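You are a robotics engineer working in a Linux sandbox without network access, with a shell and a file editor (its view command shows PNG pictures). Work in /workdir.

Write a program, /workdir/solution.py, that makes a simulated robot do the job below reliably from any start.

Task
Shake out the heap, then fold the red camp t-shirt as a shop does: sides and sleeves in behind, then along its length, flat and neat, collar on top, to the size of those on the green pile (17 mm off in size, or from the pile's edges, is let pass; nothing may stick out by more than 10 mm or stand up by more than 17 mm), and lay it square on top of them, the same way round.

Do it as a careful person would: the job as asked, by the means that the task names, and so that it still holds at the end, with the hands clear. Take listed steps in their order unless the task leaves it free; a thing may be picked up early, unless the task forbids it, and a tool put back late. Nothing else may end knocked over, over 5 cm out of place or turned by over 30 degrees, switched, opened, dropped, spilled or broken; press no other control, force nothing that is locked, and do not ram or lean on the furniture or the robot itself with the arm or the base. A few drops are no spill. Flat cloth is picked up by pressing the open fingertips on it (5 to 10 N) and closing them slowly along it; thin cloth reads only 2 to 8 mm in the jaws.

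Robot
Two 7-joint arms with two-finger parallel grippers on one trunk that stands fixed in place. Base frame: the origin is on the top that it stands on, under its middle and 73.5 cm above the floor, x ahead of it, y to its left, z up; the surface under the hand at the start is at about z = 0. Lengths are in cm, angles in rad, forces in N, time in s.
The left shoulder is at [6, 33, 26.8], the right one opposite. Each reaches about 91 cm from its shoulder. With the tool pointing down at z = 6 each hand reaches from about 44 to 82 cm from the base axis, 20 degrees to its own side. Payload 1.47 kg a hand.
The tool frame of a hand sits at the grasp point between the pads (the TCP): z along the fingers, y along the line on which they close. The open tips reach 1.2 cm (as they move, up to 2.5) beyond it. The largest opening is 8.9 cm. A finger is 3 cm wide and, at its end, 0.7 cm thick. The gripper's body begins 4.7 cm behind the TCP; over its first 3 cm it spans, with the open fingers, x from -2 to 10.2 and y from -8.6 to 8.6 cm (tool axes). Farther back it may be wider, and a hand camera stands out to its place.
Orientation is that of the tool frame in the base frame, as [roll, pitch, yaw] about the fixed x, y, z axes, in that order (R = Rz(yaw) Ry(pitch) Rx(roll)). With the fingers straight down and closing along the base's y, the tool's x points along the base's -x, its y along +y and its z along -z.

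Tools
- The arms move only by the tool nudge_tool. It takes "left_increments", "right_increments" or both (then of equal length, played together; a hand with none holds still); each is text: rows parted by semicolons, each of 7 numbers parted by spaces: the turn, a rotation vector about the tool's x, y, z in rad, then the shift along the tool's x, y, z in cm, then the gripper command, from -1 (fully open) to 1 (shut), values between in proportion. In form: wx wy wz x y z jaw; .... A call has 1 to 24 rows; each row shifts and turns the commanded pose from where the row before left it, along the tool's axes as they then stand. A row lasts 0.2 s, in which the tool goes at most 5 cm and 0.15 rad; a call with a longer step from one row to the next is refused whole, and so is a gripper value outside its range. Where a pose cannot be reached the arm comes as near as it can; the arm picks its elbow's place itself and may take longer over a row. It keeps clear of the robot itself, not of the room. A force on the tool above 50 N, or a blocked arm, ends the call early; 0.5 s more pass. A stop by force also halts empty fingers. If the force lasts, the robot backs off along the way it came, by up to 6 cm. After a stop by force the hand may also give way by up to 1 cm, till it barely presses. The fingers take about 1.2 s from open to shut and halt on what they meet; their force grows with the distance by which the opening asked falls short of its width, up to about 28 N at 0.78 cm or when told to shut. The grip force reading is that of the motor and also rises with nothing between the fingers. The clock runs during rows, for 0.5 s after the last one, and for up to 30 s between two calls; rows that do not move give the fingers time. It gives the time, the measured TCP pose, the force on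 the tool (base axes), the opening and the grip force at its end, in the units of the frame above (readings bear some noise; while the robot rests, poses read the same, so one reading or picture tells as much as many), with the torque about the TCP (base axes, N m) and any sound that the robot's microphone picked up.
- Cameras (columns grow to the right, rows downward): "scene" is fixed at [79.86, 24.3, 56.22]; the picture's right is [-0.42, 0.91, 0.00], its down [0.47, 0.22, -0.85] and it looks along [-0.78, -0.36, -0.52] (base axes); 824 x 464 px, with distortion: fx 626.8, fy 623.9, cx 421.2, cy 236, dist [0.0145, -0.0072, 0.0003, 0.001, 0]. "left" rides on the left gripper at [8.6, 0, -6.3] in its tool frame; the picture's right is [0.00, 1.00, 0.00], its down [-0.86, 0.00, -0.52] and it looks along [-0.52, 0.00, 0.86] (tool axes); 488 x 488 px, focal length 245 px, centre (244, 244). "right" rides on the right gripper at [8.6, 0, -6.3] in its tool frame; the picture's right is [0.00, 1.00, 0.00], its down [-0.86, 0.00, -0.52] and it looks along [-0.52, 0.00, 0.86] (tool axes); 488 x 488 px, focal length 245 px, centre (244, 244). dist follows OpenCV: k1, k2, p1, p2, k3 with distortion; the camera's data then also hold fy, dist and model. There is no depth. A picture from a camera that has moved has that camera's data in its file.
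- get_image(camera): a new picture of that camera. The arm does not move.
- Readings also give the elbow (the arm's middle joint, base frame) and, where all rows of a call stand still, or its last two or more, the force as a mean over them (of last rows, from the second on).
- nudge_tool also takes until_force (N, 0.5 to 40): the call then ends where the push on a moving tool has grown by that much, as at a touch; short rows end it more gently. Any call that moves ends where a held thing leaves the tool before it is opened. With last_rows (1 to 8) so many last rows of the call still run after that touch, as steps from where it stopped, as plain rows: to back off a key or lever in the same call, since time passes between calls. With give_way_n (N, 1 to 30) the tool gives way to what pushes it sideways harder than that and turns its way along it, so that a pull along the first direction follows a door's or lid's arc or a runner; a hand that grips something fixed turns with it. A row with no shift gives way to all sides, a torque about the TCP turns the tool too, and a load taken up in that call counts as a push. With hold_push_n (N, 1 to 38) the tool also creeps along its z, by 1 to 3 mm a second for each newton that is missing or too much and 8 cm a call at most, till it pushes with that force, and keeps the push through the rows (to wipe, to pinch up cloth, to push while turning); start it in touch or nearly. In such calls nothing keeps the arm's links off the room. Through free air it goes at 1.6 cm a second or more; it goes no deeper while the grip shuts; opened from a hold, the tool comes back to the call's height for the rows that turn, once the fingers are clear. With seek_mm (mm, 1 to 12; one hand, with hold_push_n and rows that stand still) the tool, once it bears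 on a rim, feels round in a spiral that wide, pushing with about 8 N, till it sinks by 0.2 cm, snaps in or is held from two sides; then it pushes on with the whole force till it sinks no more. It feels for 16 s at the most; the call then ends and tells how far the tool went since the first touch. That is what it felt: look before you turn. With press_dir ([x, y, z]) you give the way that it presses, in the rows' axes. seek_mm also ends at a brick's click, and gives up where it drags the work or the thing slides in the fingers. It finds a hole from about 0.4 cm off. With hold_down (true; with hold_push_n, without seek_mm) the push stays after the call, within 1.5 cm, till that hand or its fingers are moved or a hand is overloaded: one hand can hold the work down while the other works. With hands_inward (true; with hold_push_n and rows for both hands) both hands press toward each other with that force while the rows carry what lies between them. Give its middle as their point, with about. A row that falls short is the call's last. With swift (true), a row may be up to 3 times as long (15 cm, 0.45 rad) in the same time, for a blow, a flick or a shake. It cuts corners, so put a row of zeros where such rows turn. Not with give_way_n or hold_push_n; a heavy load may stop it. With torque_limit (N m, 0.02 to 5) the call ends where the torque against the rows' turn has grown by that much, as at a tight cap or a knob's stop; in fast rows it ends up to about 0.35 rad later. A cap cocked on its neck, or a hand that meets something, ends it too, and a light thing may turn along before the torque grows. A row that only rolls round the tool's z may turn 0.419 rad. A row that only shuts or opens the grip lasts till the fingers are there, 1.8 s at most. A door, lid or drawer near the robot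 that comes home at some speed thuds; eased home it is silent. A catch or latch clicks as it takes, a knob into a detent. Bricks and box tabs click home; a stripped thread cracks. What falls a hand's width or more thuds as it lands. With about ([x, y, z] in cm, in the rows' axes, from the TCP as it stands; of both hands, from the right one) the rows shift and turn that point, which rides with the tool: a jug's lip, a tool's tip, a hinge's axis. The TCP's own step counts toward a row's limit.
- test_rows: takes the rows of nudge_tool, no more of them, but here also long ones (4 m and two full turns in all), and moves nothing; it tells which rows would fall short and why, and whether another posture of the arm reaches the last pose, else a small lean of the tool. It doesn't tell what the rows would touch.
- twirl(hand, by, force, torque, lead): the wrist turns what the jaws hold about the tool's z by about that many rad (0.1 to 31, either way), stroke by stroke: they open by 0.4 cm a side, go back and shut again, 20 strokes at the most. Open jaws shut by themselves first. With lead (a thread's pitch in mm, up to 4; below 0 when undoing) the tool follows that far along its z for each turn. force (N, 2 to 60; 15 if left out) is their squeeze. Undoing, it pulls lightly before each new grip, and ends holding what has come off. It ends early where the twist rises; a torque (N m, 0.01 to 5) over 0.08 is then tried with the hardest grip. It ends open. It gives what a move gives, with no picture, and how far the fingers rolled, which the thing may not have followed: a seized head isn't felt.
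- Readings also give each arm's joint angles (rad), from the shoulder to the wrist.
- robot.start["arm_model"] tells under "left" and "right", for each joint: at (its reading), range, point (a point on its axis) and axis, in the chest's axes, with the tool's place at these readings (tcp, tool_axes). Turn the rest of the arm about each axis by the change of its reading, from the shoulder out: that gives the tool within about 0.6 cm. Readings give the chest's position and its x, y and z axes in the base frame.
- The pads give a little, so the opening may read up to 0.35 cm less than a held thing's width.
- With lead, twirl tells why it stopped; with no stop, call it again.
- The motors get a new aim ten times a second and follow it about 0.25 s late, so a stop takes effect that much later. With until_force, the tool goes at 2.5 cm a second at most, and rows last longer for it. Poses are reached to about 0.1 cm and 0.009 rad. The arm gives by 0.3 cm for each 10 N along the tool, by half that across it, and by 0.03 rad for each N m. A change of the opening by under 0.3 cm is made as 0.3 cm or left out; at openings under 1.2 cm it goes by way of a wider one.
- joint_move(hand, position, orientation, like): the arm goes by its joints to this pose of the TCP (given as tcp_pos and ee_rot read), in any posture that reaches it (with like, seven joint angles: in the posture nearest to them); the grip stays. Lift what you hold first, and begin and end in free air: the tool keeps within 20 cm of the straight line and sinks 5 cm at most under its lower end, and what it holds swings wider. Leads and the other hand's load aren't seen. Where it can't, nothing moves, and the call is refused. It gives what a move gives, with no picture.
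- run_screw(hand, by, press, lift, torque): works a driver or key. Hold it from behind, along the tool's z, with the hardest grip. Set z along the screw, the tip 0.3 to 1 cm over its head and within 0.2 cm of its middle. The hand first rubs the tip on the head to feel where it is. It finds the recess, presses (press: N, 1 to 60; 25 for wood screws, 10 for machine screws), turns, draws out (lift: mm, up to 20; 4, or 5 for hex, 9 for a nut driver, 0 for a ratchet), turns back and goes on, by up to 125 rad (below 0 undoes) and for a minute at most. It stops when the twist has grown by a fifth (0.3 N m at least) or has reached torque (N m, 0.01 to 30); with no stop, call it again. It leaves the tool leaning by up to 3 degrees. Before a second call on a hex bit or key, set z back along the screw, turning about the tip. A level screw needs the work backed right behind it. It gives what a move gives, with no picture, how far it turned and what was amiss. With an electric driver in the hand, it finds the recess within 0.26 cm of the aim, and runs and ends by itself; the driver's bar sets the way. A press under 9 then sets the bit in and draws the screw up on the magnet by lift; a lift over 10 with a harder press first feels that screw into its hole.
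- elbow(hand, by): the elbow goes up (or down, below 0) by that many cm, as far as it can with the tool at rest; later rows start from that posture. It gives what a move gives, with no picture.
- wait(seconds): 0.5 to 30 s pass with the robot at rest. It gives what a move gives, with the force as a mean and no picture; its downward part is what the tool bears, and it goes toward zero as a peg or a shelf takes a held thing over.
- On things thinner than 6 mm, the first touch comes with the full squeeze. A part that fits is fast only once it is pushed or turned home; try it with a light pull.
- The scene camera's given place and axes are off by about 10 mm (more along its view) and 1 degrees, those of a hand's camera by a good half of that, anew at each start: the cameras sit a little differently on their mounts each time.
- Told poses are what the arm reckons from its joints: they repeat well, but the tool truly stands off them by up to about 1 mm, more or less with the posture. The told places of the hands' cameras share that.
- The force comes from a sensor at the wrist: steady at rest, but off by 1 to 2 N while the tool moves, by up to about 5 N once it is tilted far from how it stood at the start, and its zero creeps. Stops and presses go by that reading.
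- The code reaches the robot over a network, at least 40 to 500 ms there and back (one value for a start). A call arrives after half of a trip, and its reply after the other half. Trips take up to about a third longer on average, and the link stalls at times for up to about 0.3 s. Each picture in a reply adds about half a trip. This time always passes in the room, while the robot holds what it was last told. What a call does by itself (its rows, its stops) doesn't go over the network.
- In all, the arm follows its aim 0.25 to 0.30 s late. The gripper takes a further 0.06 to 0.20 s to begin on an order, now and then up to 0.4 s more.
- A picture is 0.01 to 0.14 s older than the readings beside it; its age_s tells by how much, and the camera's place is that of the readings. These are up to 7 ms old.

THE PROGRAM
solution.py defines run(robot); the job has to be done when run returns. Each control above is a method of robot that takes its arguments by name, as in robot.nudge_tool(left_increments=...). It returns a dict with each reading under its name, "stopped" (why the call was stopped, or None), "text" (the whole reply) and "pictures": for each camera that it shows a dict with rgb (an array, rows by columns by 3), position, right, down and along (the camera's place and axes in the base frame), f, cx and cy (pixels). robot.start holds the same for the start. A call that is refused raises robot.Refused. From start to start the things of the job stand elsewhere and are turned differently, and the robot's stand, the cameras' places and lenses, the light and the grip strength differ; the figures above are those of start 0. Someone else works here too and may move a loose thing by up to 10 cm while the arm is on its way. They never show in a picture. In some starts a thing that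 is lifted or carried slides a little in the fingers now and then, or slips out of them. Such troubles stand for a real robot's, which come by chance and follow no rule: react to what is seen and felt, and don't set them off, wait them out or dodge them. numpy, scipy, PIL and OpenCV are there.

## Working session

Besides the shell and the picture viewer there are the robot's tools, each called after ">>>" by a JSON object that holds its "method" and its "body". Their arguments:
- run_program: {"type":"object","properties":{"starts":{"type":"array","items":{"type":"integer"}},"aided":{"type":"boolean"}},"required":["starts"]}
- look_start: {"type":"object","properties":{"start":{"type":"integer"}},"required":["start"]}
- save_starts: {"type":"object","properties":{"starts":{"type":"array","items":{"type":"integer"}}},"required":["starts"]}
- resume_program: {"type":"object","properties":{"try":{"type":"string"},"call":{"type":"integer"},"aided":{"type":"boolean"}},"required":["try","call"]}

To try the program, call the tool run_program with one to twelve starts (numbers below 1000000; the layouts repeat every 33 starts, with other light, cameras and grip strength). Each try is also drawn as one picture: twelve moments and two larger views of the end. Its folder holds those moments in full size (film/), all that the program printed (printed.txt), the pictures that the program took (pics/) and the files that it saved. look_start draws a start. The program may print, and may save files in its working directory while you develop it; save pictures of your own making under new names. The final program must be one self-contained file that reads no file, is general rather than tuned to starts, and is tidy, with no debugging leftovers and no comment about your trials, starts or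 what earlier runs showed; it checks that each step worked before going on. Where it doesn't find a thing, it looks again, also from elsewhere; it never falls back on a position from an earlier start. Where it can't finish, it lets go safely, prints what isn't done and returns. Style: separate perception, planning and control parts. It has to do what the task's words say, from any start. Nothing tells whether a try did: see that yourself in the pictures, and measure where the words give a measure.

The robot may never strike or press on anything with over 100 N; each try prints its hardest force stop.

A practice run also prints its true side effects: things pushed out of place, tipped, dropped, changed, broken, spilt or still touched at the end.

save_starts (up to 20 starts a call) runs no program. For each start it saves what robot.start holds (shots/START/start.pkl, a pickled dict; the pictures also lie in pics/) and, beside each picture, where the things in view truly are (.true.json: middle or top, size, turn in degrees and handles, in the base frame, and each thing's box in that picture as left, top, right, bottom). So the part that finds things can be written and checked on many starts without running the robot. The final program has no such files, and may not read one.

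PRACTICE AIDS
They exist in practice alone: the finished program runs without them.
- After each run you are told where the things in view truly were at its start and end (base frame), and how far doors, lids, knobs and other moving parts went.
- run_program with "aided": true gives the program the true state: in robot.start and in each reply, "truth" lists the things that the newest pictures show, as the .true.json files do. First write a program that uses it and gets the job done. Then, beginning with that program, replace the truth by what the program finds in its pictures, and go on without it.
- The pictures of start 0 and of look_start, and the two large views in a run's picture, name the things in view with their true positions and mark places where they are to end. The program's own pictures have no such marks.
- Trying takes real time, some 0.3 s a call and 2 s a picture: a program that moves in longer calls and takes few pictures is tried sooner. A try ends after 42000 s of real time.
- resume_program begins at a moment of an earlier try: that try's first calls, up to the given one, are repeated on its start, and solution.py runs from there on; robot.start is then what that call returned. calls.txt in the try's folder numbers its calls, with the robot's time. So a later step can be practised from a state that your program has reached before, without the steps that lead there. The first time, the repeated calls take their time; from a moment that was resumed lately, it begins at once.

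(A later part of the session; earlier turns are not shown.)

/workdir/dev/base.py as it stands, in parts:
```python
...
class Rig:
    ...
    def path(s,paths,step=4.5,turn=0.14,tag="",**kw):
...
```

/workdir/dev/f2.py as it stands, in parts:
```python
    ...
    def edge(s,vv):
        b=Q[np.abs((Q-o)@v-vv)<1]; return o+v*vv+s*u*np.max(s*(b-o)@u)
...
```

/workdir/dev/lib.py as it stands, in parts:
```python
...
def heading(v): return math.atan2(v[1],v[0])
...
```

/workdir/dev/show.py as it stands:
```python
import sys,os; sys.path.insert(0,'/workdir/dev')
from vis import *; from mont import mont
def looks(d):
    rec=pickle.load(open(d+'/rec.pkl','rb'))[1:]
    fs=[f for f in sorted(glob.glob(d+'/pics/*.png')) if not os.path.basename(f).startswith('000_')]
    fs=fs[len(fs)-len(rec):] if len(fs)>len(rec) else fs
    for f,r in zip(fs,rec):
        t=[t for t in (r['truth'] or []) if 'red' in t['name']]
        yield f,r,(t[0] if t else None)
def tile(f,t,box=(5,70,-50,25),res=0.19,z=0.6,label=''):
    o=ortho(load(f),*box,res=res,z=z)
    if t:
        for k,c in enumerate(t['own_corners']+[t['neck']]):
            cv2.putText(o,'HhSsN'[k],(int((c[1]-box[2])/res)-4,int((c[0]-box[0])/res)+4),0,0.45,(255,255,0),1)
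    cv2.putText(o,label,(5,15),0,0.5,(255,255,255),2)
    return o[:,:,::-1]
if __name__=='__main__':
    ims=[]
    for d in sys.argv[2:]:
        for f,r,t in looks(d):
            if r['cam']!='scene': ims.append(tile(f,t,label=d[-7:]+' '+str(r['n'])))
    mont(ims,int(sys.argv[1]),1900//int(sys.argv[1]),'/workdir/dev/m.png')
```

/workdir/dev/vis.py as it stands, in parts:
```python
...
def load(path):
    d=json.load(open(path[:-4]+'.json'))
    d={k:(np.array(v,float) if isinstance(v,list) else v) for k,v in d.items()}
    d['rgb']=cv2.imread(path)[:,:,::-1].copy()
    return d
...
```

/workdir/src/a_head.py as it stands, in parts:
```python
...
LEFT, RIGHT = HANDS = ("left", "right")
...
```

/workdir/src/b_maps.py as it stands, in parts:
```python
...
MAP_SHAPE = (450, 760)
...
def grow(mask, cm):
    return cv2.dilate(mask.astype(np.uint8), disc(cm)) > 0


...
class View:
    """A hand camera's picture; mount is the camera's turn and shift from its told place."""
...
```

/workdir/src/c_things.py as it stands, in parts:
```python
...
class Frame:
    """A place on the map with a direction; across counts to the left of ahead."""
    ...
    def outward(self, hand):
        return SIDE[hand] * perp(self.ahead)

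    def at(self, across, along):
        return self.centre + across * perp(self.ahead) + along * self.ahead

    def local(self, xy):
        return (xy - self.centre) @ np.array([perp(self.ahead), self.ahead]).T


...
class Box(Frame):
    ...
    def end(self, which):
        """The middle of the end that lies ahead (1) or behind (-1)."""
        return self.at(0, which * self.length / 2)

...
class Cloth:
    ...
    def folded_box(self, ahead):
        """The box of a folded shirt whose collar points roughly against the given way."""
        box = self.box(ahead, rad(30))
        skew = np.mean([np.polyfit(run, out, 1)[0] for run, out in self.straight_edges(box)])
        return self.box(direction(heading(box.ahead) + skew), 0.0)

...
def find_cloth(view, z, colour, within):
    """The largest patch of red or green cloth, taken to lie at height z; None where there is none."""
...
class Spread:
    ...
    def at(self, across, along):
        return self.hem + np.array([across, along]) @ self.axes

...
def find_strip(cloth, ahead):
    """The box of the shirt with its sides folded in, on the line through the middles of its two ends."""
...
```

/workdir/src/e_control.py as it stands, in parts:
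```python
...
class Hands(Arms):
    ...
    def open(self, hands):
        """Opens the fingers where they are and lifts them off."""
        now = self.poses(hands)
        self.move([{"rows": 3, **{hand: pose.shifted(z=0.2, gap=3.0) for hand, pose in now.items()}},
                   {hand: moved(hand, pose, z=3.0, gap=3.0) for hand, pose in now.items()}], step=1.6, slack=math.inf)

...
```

View /workdir/dev/m.png

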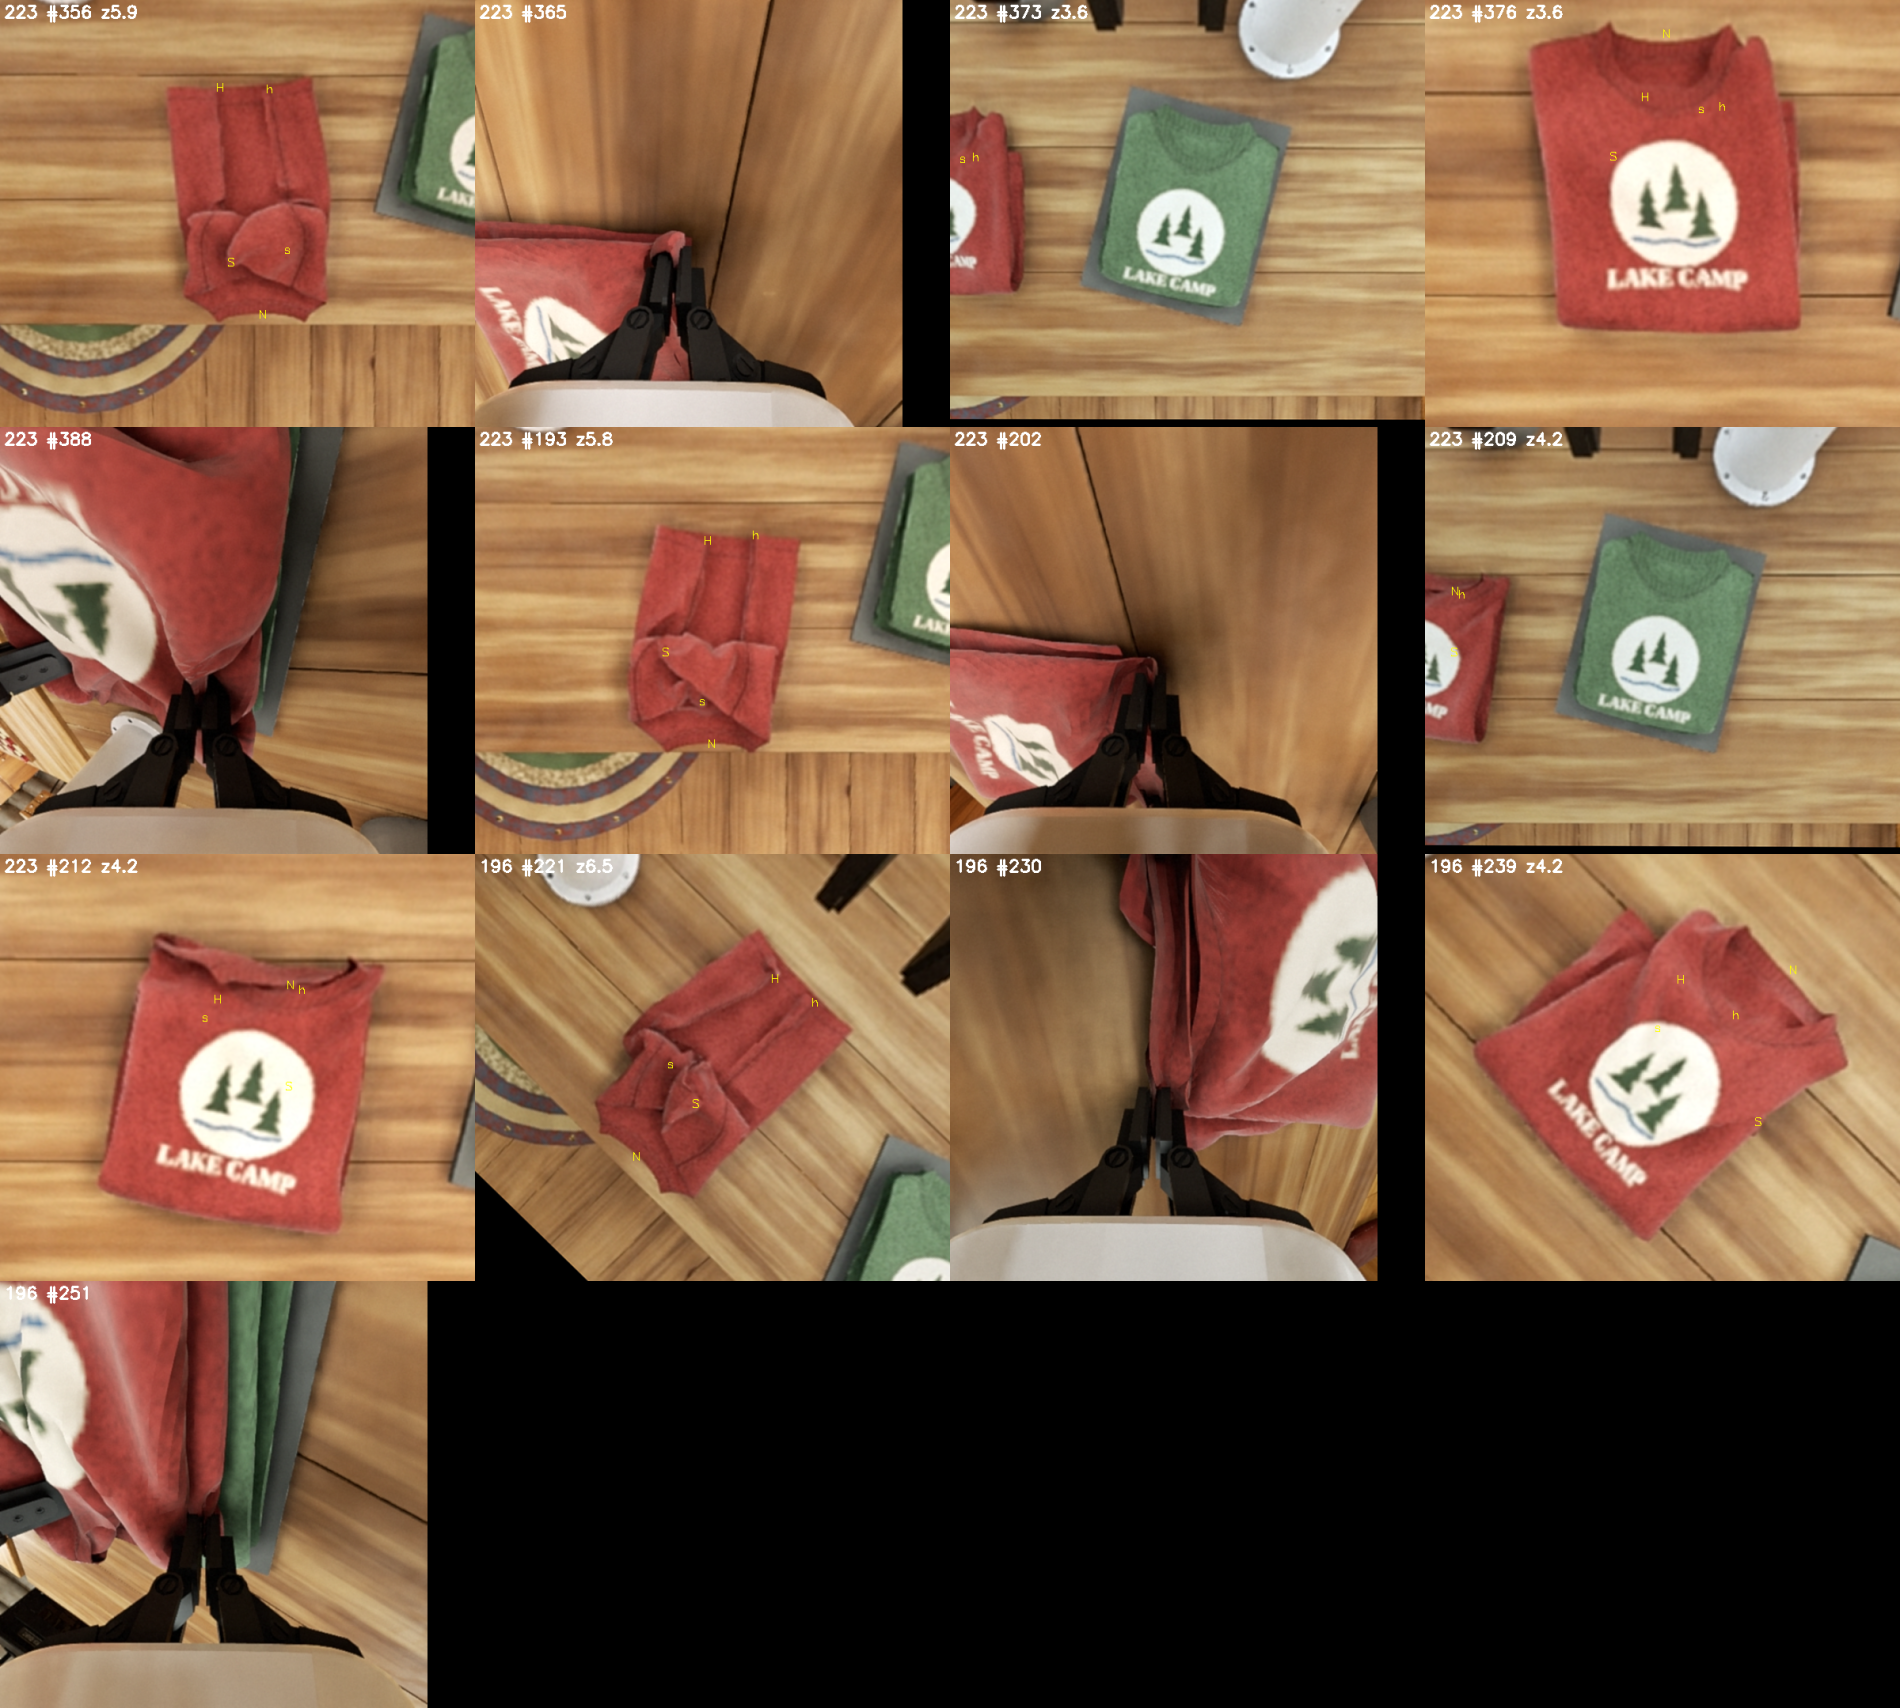

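```bash
cd /workdir/dev; cat sh.py; cat lf.py; cat pk.py
```

```text
import sys; sys.path.insert(0,'/workdir/dev')
from show import *
exec("".join(open(f'/workdir/src/{n}.py').read() for n in ('a_head','b_maps','c_things')))
def views(d,skip=('survey',)):
    rec=pickle.load(open(d+'/rec.pkl','rb')); M=rec[0].get('notes',{}).get('mounts') or {h:np.zeros(6) for h in HANDS}
    for f,r,t in looks(d):
        if r['cam']!='scene' and not any(s in r['tag'] for s in skip): yield View(r['cam'],load(f),M[r['cam']]),r,t
def top(v,t,label,c=None,half=(27,30),res=0.1,z=0.6):
    c=v.eye[:2] if c is None else c
    X,Y=np.meshgrid(np.arange(-half[0],half[0],res)+c[0],np.arange(-half[1],half[1],res)+c[1],indexing='ij')
    im=cv2.remap(v.rgb,v.pixel(np.stack([X,Y],-1),z).astype(np.float32),None,cv2.INTER_CUBIC)[:,:,::-1].copy()
    if t:
        for k,q in enumerate(t['own_corners']+[t['neck']]):
            cv2.putText(im,'HhSsN'[k],(int((q[1]-Y[0,0])/res)-4,int((q[0]-X[0,0])/res)+4),0,0.5,(0,255,255),1)
        label+=f" z{t['top_z']}"
    cv2.putText(im,label,(5,22),0,0.7,(255,255,255),2); return im
if __name__=='__main__':
    cols=int(sys.argv[1]); ims=[top(v,t,d.split('/')[-1].replace('start','')+' '+str(r['n'])) for d in sys.argv[2:] for v,r,t in views(d)]
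    mont(ims,cols,min(600,1900//cols),'/workdir/dev/m.png')
"the strip's collar end before the length fold with the places where the fingers shut, and the peeks"
import sys,re; sys.path.insert(0,'/workdir/dev')
from sh import *
rows=[]
for d in sorted(sum((glob.glob('/workdir/runs/'+p.replace('_','_start')) for p in sys.argv[1:]),[])):
    rec=pickle.load(open(d+'/rec.pkl','rb')); N=rec[0]['notes']; L=[x for x in looks(d) if x[2]]
    log=open(d+'/log.txt').read().split('\n')
    def line(n): return ([l for l in log if l.startswith(f'[{n}]')]+[''])[0]
    P=lambda n:{h:np.array(eval(p)) for h,p in re.findall(r'\| ([lr]) (\[[^]]*\])',line(n))}
    for i,(f,r,t) in enumerate(L):
        if 'peek' in r['tag'] and 'peek' not in L[i-1][1]['tag'] and 'fold_length' in line(r['n']-1):
            k=r['n']-1
            while 'take/take' not in line(k): k-=1
            p=P(k); f0,r0,t0=L[i-1]; v=View(r0['cam'],load(f0),N['mounts'][r0['cam']]); c=(p['l'][:2]+p['r'][:2])/2-[4,0]
            im=top(v,t0,d[-3:]+' '+' '.join(re.findall(r'g0\.\d+',line(k))),c=c,half=(11,14),res=0.06,z=1.2); im=np.clip(im*1.3,0,255).astype(np.uint8)
            a=unit(p['l'][:2]-p['r'][:2])
            for q in p.values(): cv2.line(im,*[tuple(((q[:2]+s*1.5*a-c+[11,14])[::-1]/0.06).round().astype(int).tolist()) for s in(1,-1)],(0,255,0),2)
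            rows.append(np.hstack([im]+[cv2.resize(cv2.imread(x[0]),(im.shape[0],)*2) for x in L[i:i+2]]))
            print(d[-3:],line(r['n']-1)[:200]); print('   ',t['own_corners'],t['top_z'])
mont(rows,2 if len(rows)>4 else 1,950 if len(rows)>4 else 1200,'/workdir/dev/m.png')
from sh import *
"packet statistics: corners in the packet's frame (across, from the fold) after the length fold and on the pile"
import glob
for a in sys.argv[1:]:
  for d in sorted(glob.glob('/workdir/runs/'+a+'*')):
    try: rec=pickle.load(open(d+'/rec.pkl','rb')); N=rec[0]['notes']; M=N['mounts']; ahead=N['folding']['ahead']
    except Exception: continue
    table=np.unpackbits(N['table'])[:np.prod(MAP_SHAPE)].reshape(MAP_SHAPE).astype(bool); last=None
    for f,r,t in looks(d):
        if r['tag']!='seek/look' or not t: continue
        v=View(r['cam'],load(f),M[r['cam']]); on=t['top_z']>7
        if v.eye[2]>48.5: continue
        c=find_cloth(v,6.9 if on else 1.8,'red',grow(table,6))
        if not c or not c.whole: continue
        try: b=c.folded_box(N['pile']['ahead'] if on else ahead)
        except Setback: continue
        Q=b.local(np.array(t['own_corners'])[:,:2]); Q[:,1]=b.length/2-Q[:,1]
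        if last is not None and last[0]==on and np.abs(last[1]-Q).max()<1: continue
        last=(on,Q)
        print(d[-12:].replace('start',''),r['n'],'pile ' if on else 'table',f"{b.width:.1f}x{b.length:.1f} jut {c.jut(b):.1f} z{t['top_z']}",'  '.join(f"{k}({q[0]:5.1f},{q[1]:4.1f})" for k,q in zip('HhSs',Q)))
```

```bash
cd /workdir/dev; ls ../runs/041_start132/pics | wc -l; ls ../runs/045_start223/pics | wc -l; cat > al.py <<'E'
"sideways offset of the top layer after the length fold against where the fingers stood"
import sys,re; sys.path.insert(0,'/workdir/dev')
from sh import *
for d in sorted(sum((glob.glob('/workdir/runs/'+p.replace('_','_start')) for p in sys.argv[1:]),[])):
    rec=pickle.load(open(d+'/rec.pkl','rb')); N=rec[0]['notes']; L=[x for x in looks(d) if x[2]]
    table=np.unpackbits(N['table'])[:np.prod(MAP_SHAPE)].reshape(MAP_SHAPE).astype(bool)
    log=open(d+'/log.txt').read().split('\n')
    def line(n): return ([l for l in log if l.startswith(f'[{n}]')]+[''])[0]
    P=lambda n:{h:np.array(eval(p)) for h,p in re.findall(r'\| ([lr]) (\[[^]]*\])',line(n))}
    V=lambda x:View(x[1]['cam'],load(x[0]),N['mounts'][x[1]['cam']])
    for i,(f,r,t) in enumerate(L):
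        if 'peek' in r['tag'] and 'peek' not in L[i-1][1]['tag'] and 'fold_length' in line(r['n']-1):
            k=r['n']-1
            while 'take/take' not in line(k): k-=1
            c=find_cloth(V(L[i-1]),0.8,'red',grow(table,6)); s=find_strip(c,N['folding']['ahead']); hem=Frame(s.end(-1),s.ahead)
            p,q=P(k),P(r['n']-1)
            prof=lambda c,F,al:'(%.1f %.1f)'%tuple(F.local(c.edge(F.at(0,al),F.outward(h),0.6))[0] for h in (RIGHT,LEFT))
            print(d[-3:],k,'strip',*[prof(c,hem,a) for a in (2,10,s.length-8,s.length-4)],'pinch',*[hem.local(p[h][:2]).round(1) for h in 'rl'],'end',*[hem.local(q[h][:2]).round(1) for h in 'rl'])
            for x in L[i+2:i+7]:
                c2=find_cloth(V(x),1.8,'red',grow(table,6))
                if c2 and c2.whole and V(x).eye[2]<45:
                    b=c2.folded_box(s.ahead); a0=hem.local(b.end(-1))[1]
                    print('      packet',*[prof(c2,hem,a0+a) for a in (3.5,8,14,b.length-2)],'turn %.1f'%math.degrees(heading(b.ahead)-heading(s.ahead)),'neck',hem.local(np.array(x[2]['neck'][:2])).round(1)); break
E
python3 al.py '045*'
```

```text
0
132
183 196 strip (-9.1 9.1) (-9.3 9.5) (-9.2 9.1) (-8.4 8.3) pinch [-6.4 25. ] [ 6.6 24.5] end [-6.6  0.6] [6.6 1. ]
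      packet (-8.3 7.8) (-8.9 9.6) (-9.6 9.0) (-10.6 8.3) turn -3.9 neck [ 0.3 -2.6]
185 250 strip (-8.8 8.9) (-9.2 8.8) (-8.4 8.5) (-8.7 8.5) pinch [-6.7 28.4] [ 6.6 28.6] end [-6.9  2.7] [6.6 2.6]
      packet (-8.4 8.3) (-8.5 8.8) (-8.7 8.8) (-9.1 8.6) turn 0.8 neck [ 1.2 -0.4]
186 297 strip (-8.8 9.1) (-9.5 9.1) (-9.1 9.2) (-8.0 9.5) pinch [-6.3 26.6] [ 7.5 25.4] end [-6.4 -2.2] [ 7.6 -1.1]
      packet (-8.5 9.0) (-9.4 9.0) (-10.0 9.1) (-10.6 8.1) turn -4.1 neck [ 1.2 -4.7]
190 305 strip (-9.1 9.4) (-9.3 9.3) (-9.1 8.9) (-7.3 8.7) pinch [-5.6 24.3] [ 6.7 23.8] end [-5.5 -4.6] [ 6.9 -4.4]
      packet (-6.3 8.5) (-9.2 9.1) (-9.0 9.6) (-8.4 10.1) turn 2.2 neck [ 0.  -6.3]
196 226 strip (-8.8 8.9) (-9.7 9.4) (-8.4 9.5) (-6.8 10.0) pinch [-5.1 26.3] [ 8.4 26.3] end [-5.2 -1.4] [ 8.5 -1.3]
      packet (-6.0 9.8) (-9.3 9.0) (-9.5 9.3) (-9.8 9.6) turn -3.2 neck [ 2.5 -4.2]
197 195 strip (-9.4 9.3) (-9.6 10.0) (-9.8 9.7) (-8.2 9.1) pinch [-7.1 21.6] [ 7.5 21.2] end [-7.1 -4. ] [ 7.5 -4.2]
      packet (-7.1 8.0) (-9.5 9.1) (-9.9 9.0) (-10.3 8.6) turn -4.0 neck [-0.  -6.2]
197 527 strip (-9.2 9.3) (-9.5 9.1) (-8.1 8.3) (-8.1 8.9) pinch [-6.3 29.3] [ 6.7 29.2] end [-6.2  1.2] [6.8 0.5]
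      packet (-7.4 8.3) (-10.1 8.1) (-9.9 8.3) (-9.7 8.3) turn -2.1 neck [ 0.7 -1.7]
210 272 strip (-9.0 9.0) (-9.1 9.4) (-9.1 9.1) (-8.0 8.7) pinch [-6.1 24.8] [ 6.9 26. ] end [-6.2 -0.2] [ 7.  -2.1]
      packet (-9.0 7.2) (-9.2 8.8) (-10.1 8.1) (-10.7 7.4) turn -6.8 neck [-0.1 -4.7]
216 385 strip (-9.1 9.0) (-9.3 9.7) (-9.4 9.2) (-8.5 9.3) pinch [-6.6 22.2] [ 7.4 22.3] end [-6.7 -1.2] [ 7.5 -1.3]
      packet (-8.8 9.0) (-9.1 9.0) (-9.5 9.0) (-10.2 8.5) turn -3.3 neck [-0.1 -2.4]
223 199 strip (-9.0 8.9) (-9.4 9.4) (-9.3 9.2) (-8.3 9.4) pinch [-6.8 22.5] [ 7.4 23.1] end [-6.9 -4. ] [ 7.4 -4.7]
      packet (-8.8 8.6) (-9.2 8.9) (-9.2 9.0) (-9.2 9.1) turn -0.0 neck [ 2.2 -1.9]
223 361 strip (-9.3 9.1) (-9.2 9.8) (-8.7 8.8) (-9.6 8.2) pinch [-7.6 23.4] [ 6.2 25.3] end [-7.3 -0.2] [ 6.4 -2.6]
      packet (-10.4 7.7) (-10.1 9.1) (-9.9 8.8) (-10.0 8.1) turn -1.6 neck [ 0.  -5.7]ls: cannot access '../runs/041_start132/pics': No such file or directory
```

```bash
cd /workdir; ls runs/045_start185 runs/045_start185/film; ls dev; for s in 183 185 186 190 197 210 216; do echo $s; grep -n "look" runs/045_start$s/log.txt | tail -5 | sed 's/.*look \(left\|right\)//' | cut -c1-160; done
```

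```text
runs/045_start185:
calls.txt
film
film.png
log.txt
pics
printed.txt
rec.pkl
solution.py

runs/045_start185/film:
00_0s.png
01_33s.png
02_57s.png
03_91s.png
04_115s.png
05_147s.png
06_184s.png
07_233s.png
08_290s.png
09_406s.png
10_502s.png
11_618s.png
air.py
al.py
base.py
cap.py
cmp.py
cost.py
db.py
dbg.py
dr.py
e1.py
e2.py
e3.py
e4.py
e5.py
ed.py
ev.sh
f1.py
f2.py
fb.py
feas.py
fin.py
fit.py
fl.py
flap.py
fs.py
g1.py
geo.py
gl.py
gr.py
h0.py
h1.py
held.py
hm.py
hw.py
j1.py
keys.py
lay.py
layouts.pkl
lf.py
lg.sh
lib.py
m.png
m2.png
mkl.py
mkres.py
mock.py
mont.py
pe.py
perc.py
pk.py
probe.py
probe2.py
r1.py
reg.py
res.py
s1.py
s2.py
sh.py
show.py
side.py
sites.py
sites2.py
sl.py
spy.py
st.py
survey.pkl
sv.py
t1.py
t2.py
tab.py
tf.py
tp.py
tq.py
vis.py
wrap.py
183
 release/peek [[[25.6, 22.6, 5.4], [23.7, 28.9, 5.7], [26.5, 30.6, 5.6], [25.9, 23.8, 5.4]], [20.5, 23.4, 5.2], 0.24, 9.1]
262:[227] look/travel t=440.4 real=6810 | l [23.1,37.0,18.3] F[-0.5,-0.2,0.5] g1.99 e45 j-0.5,-0.1 | r [28.9,14.0,18.3] F[0.0,-0.7,0.1] g1.99 e56 j0.5,0.4 
 seek/look [[[25.3, 20.9, 5.5], [23.6, 29.1, 6.0], [26.3, 30.7, 5.9], [25.6, 22.9, 5.4]], [20.0, 22.3, 5.2], 0.29, 8.8]
316:[281] look/travel t=514.3 real=8074 | l [27.0,47.0,30.5] F[-0.2,-0.2,0.1] g1.99 e51 j0.0,-0.0 | r [39.7,21.7,18.5] F[-0.6,-0.5,-0.5] g3.0 e47 j0.3,0.1 
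 seek/look [[[25.4, 21.0, 5.5], [23.7, 29.2, 6.1], [26.3, 31.0, 6.0], [25.8, 22.7, 5.3]], [19.4, 22.2, 5.2], 0.31, 7.8]
185
 release/peek [[[24.9, 28.4, 5.5], [24.1, 32.5, 5.8], [28.5, 31.8, 5.6], [27.2, 28.1, 5.8]], [19.0, 30.6, 5.5], 0.23, 9.6]
286:[280] look/travel t=545.4 real=8277 | l [24.6,41.1,18.3] F[-0.4,-0.4,-0.9] g1.96 e49 j-0.5,-0.4 | r [25.9,18.7,18.4] F[0.2,0.0,0.1] g1.99 e55 j0.8,1.0 
 seek/look [[[24.8, 28.4, 5.5], [24.0, 32.5, 5.9], [28.5, 31.8, 5.7], [27.2, 28.1, 5.8]], [18.7, 30.5, 5.4], 0.26, 9.5]
340:[334] look/travel t=613.6 real=9321 | l [38.3,24.2,18.5] F[-0.2,0.1,-0.3] g2.95 e54 j-0.6,0.3 | r [27.0,-47.0,30.5] F[0.0,0.0,0.3] g1.99 e51 j0.0,-0.0 
 seek/look [[[24.8, 28.4, 5.5], [24.1, 32.5, 5.6], [28.5, 31.8, 5.7], [27.1, 28.1, 5.8]], [18.4, 30.2, 5.4], 0.27, 8.6]
186
 release/peek [[[30.8, 26.5, 5.4], [29.5, 29.9, 5.7], [37.8, 29.1, 5.5], [33.6, 33.3, 6.4]], [24.3, 29.0, 5.2], 0.26, 10.4]
335:[328] look/travel t=618.4 real=9287 | l [31.1,40.8,18.4] F[0.2,-0.5,0.5] g2.05 e54 j-0.4,-0.5 | r [31.8,17.2,18.3] F[1.0,0.7,-0.3] g2.01 e54 j0.8,0.9 
 seek/look [[[30.7, 26.3, 5.4], [29.5, 29.9, 5.7], [37.8, 29.1, 5.5], [33.7, 33.3, 6.6]], [24.3, 28.8, 5.2], 0.29, 10.4]
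388:[381] look/travel t=681.6 real=10070 | l [44.2,22.7,18.4] F[0.4,0.0,0.3] g3.0 e56 j0.4,0.2 | r [27.0,-47.0,30.5] F[0.6,0.2,-0.2] g2.01 e51 j0.0,0.0 
 seek/look [[[30.7, 26.3, 5.5], [29.5, 29.9, 5.7], [37.8, 29.0, 5.6], [33.8, 33.3, 6.5]], [23.9, 28.6, 5.2], 0.31, 8.6]
190
 release/peek [[[22.7, 19.6, 5.4], [23.1, 25.0, 5.4], [27.9, 22.8, 5.5], [25.7, 22.1, 5.7]], [18.6, 23.9, 5.2], 0.24, 9.2]
352:[337] look/travel t=774.8 real=11288 | l [27.1,32.7,18.3] F[-0.4,-1.3,-1.0] g1.99 e50 j-0.4,-0.4 | r [21.6,10.1,18.3] F[0.1,0.2,-0.1] g1.95 e56 j0.7,1.1 
 seek/look [[[22.5, 19.4, 5.6], [23.1, 25.0, 5.6], [28.0, 22.9, 5.6], [25.8, 22.2, 5.8]], [18.6, 23.8, 5.2], 0.27, 8.9]
406:[391] look/travel t=862.8 real=11970 | l [27.0,47.0,30.5] F[-0.7,-1.3,-0.7] g1.99 e51 j0.0,-0.0 | r [35.5,11.9,18.6] F[-0.4,0.3,-0.4] g2.96 e54 j0.1,1.2 
 seek/look [[[22.4, 19.3, 5.5], [23.2, 25.0, 5.6], [28.0, 23.1, 5.5], [25.7, 22.2, 5.6]], [18.1, 23.9, 5.2], 0.29, 8.1]
197
 release/peek [[[33.2, 18.2, 6.8], [33.1, 23.5, 6.1], [38.8, 26.4, 5.6], [37.3, 17.8, 5.9]], [30.0, 24.1, 5.3], 0.24, 9.3]
577:[558] look/travel t=1011.5 real=12453 | l [35.6,33.5,18.4] F[-0.6,1.3,0.7] g2.01 e54 j-0.6,-0.2 | r [34.4,9.8,18.3] F[-0.2,-0.8,-0.5] g2.04 e56 j1.2,0.7 
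 seek/look [[[33.3, 17.9, 6.8], [33.1, 23.5, 6.2], [38.8, 26.5, 5.9], [37.4, 17.5, 6.0]], [30.0, 24.1, 5.3], 0.26, 9.1]
630:[611] look/travel t=1071.1 real=13015 | l [47.6,14.7,18.6] F[-0.3,0.5,0.1] g2.99 e56 j0.1,0.4 | r [27.0,-47.0,30.5] F[0.3,0.0,0.0] g2.04 e51 j0.0,-0.0 
 seek/look [[[33.1, 17.7, 5.9], [33.2, 23.5, 6.0], [38.8, 26.6, 5.9], [37.4, 16.9, 6.4]], [29.4, 24.2, 5.2], 0.28, 8.2]
210
 release/peek [[[27.5, 8.6, 6.2], [24.3, 13.1, 5.9], [32.8, 16.3, 5.7], [29.0, 8.4, 6.1]], [22.7, 7.9, 5.2], 0.24, 9.4]
364:[304] look/travel t=603.2 real=9241 | l [24.0,21.4,18.5] F[-0.7,-0.3,0.3] g2.05 e44 j-0.3,1.0 | r [32.7,-0.4,18.1] F[0.0,0.3,-0.1] g2.01 e56 j2.4,-0.1 
 seek/look [[[27.4, 8.7, 6.2], [24.1, 13.2, 6.0], [32.7, 16.3, 5.7], [29.0, 8.3, 6.2]], [22.0, 8.3, 5.2], 0.27, 9.2]
417:[357] look/travel t=670.8 real=10075 | l [27.0,47.0,30.4] F[-0.3,-0.2,-0.2] g2.05 e51 j0.0,-0.0 | r [42.3,9.4,18.6] F[0.2,0.8,0.0] g3.0 e53 j0.1,0.5 
 seek/look [[[27.5, 8.5, 6.0], [24.2, 13.3, 5.9], [32.7, 16.0, 5.7], [29.0, 8.1, 6.0]], [21.8, 8.3, 5.2], 0.28, 8.5]
216
 release/peek [[[23.9, 22.9, 6.3], [22.8, 28.3, 5.5], [26.2, 31.4, 6.5], [25.1, 28.5, 5.8]], [19.8, 23.9, 5.2], 0.24, 9.2]
441:[414] look/travel t=849.2 real=12773 | l [22.4,36.2,18.3] F[-0.1,0.1,-0.2] g2.01 e42 j-0.6,0.1 | r [28.0,13.5,18.2] F[0.2,-0.1,0.4] g2.01 e56 j0.7,0.4 
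 seek/look [[[23.9, 22.7, 5.9], [22.6, 28.6, 5.7], [25.9, 33.5, 6.0], [24.9, 28.6, 5.9]], [19.0, 24.0, 5.2], 0.29, 8.6]
495:[468] look/travel t=926.6 real=13419 | l [27.0,47.1,30.4] F[-0.3,0.1,0.1] g2.01 e51 j0.0,-0.0 | r [39.5,21.7,18.5] F[0.0,-0.1,0.1] g3.01 e47 j0.3,0.1 
 seek/look [[[23.8, 22.6, 5.8], [22.5, 28.7, 5.6], [25.9, 33.6, 5.9], [24.9, 28.7, 6.0]], [18.6, 23.9, 5.2], 0.3, 7.9]
```

View /workdir/runs/045_start185/film.png

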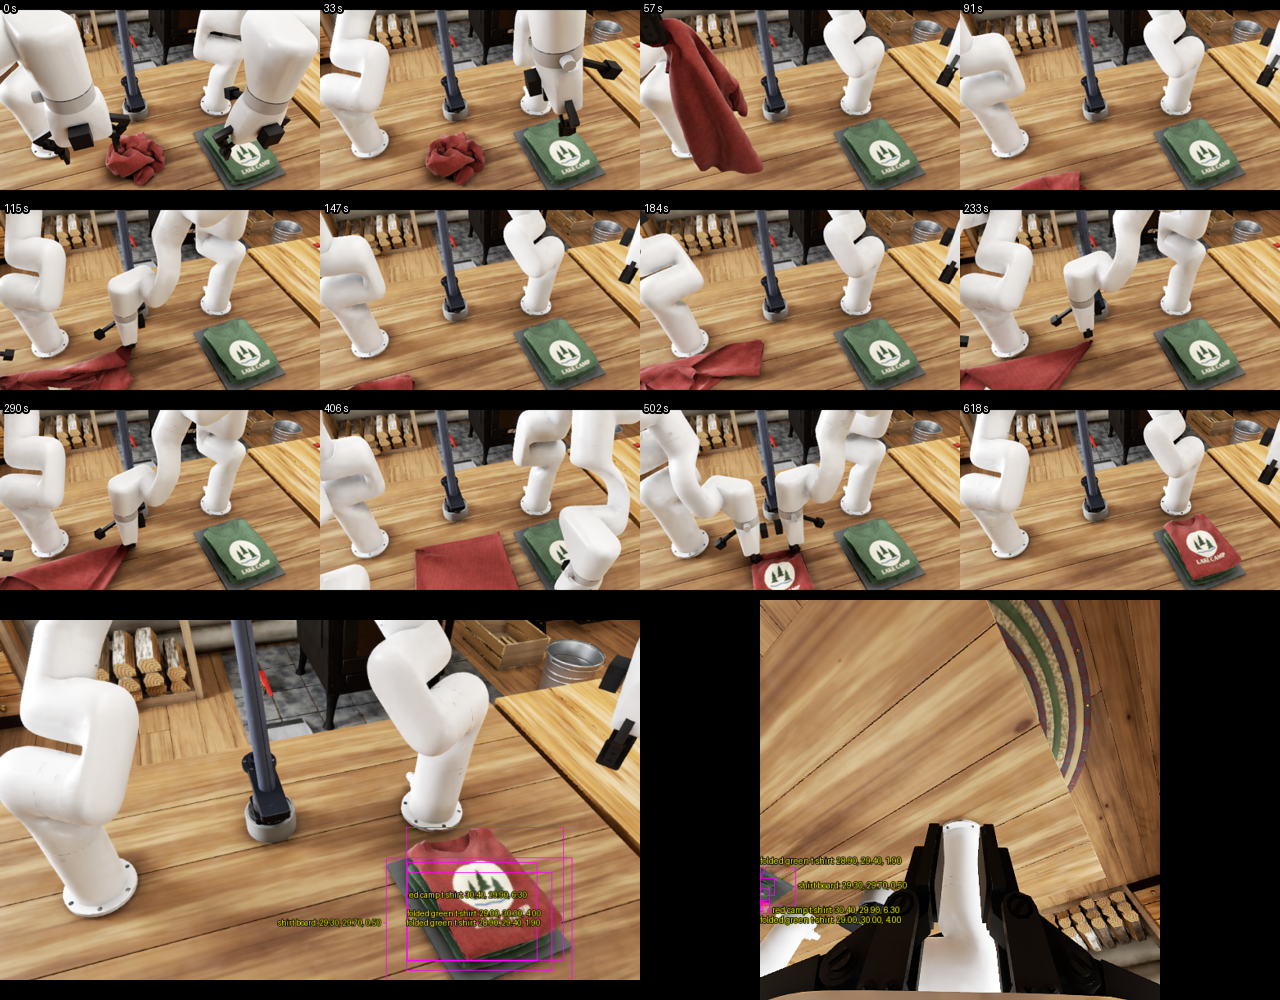

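```bash
cd /workdir; python3 - <<'E'
import cv2,glob,numpy as np
ims=[]
for s in (183,185,186,190,197,210,216,196):
    f=sorted(glob.glob(f'runs/045_start{s}/film/11_*'))[0]; im=cv2.imread(f); a=im.astype(float)+6
    m=(np.log(a[...,2])+np.log(a[...,0])-2*np.log(a[...,1])>0.55).astype(np.uint8); m=cv2.morphologyEx(m,cv2.MORPH_OPEN,np.ones((5,5)))
    n,l,st,c=cv2.connectedComponentsWithStats(m); k=1+np.argmax(st[1:,4]); x,y=c[k]
    p=cv2.getRectSubPix(im,(260,200),(x,y+10)); p=cv2.resize(p,None,fx=2.4,fy=2.4,interpolation=cv2.INTER_CUBIC); cv2.putText(p,str(s),(5,25),0,0.9,(255,255,255),2); ims.append(p)
ims.append(ims[0]*0)
cv2.imwrite('dev/m.png',np.vstack([np.hstack(ims[i:i+3]) for i in (0,3,6)]))
E
```

```text
(no output)
```

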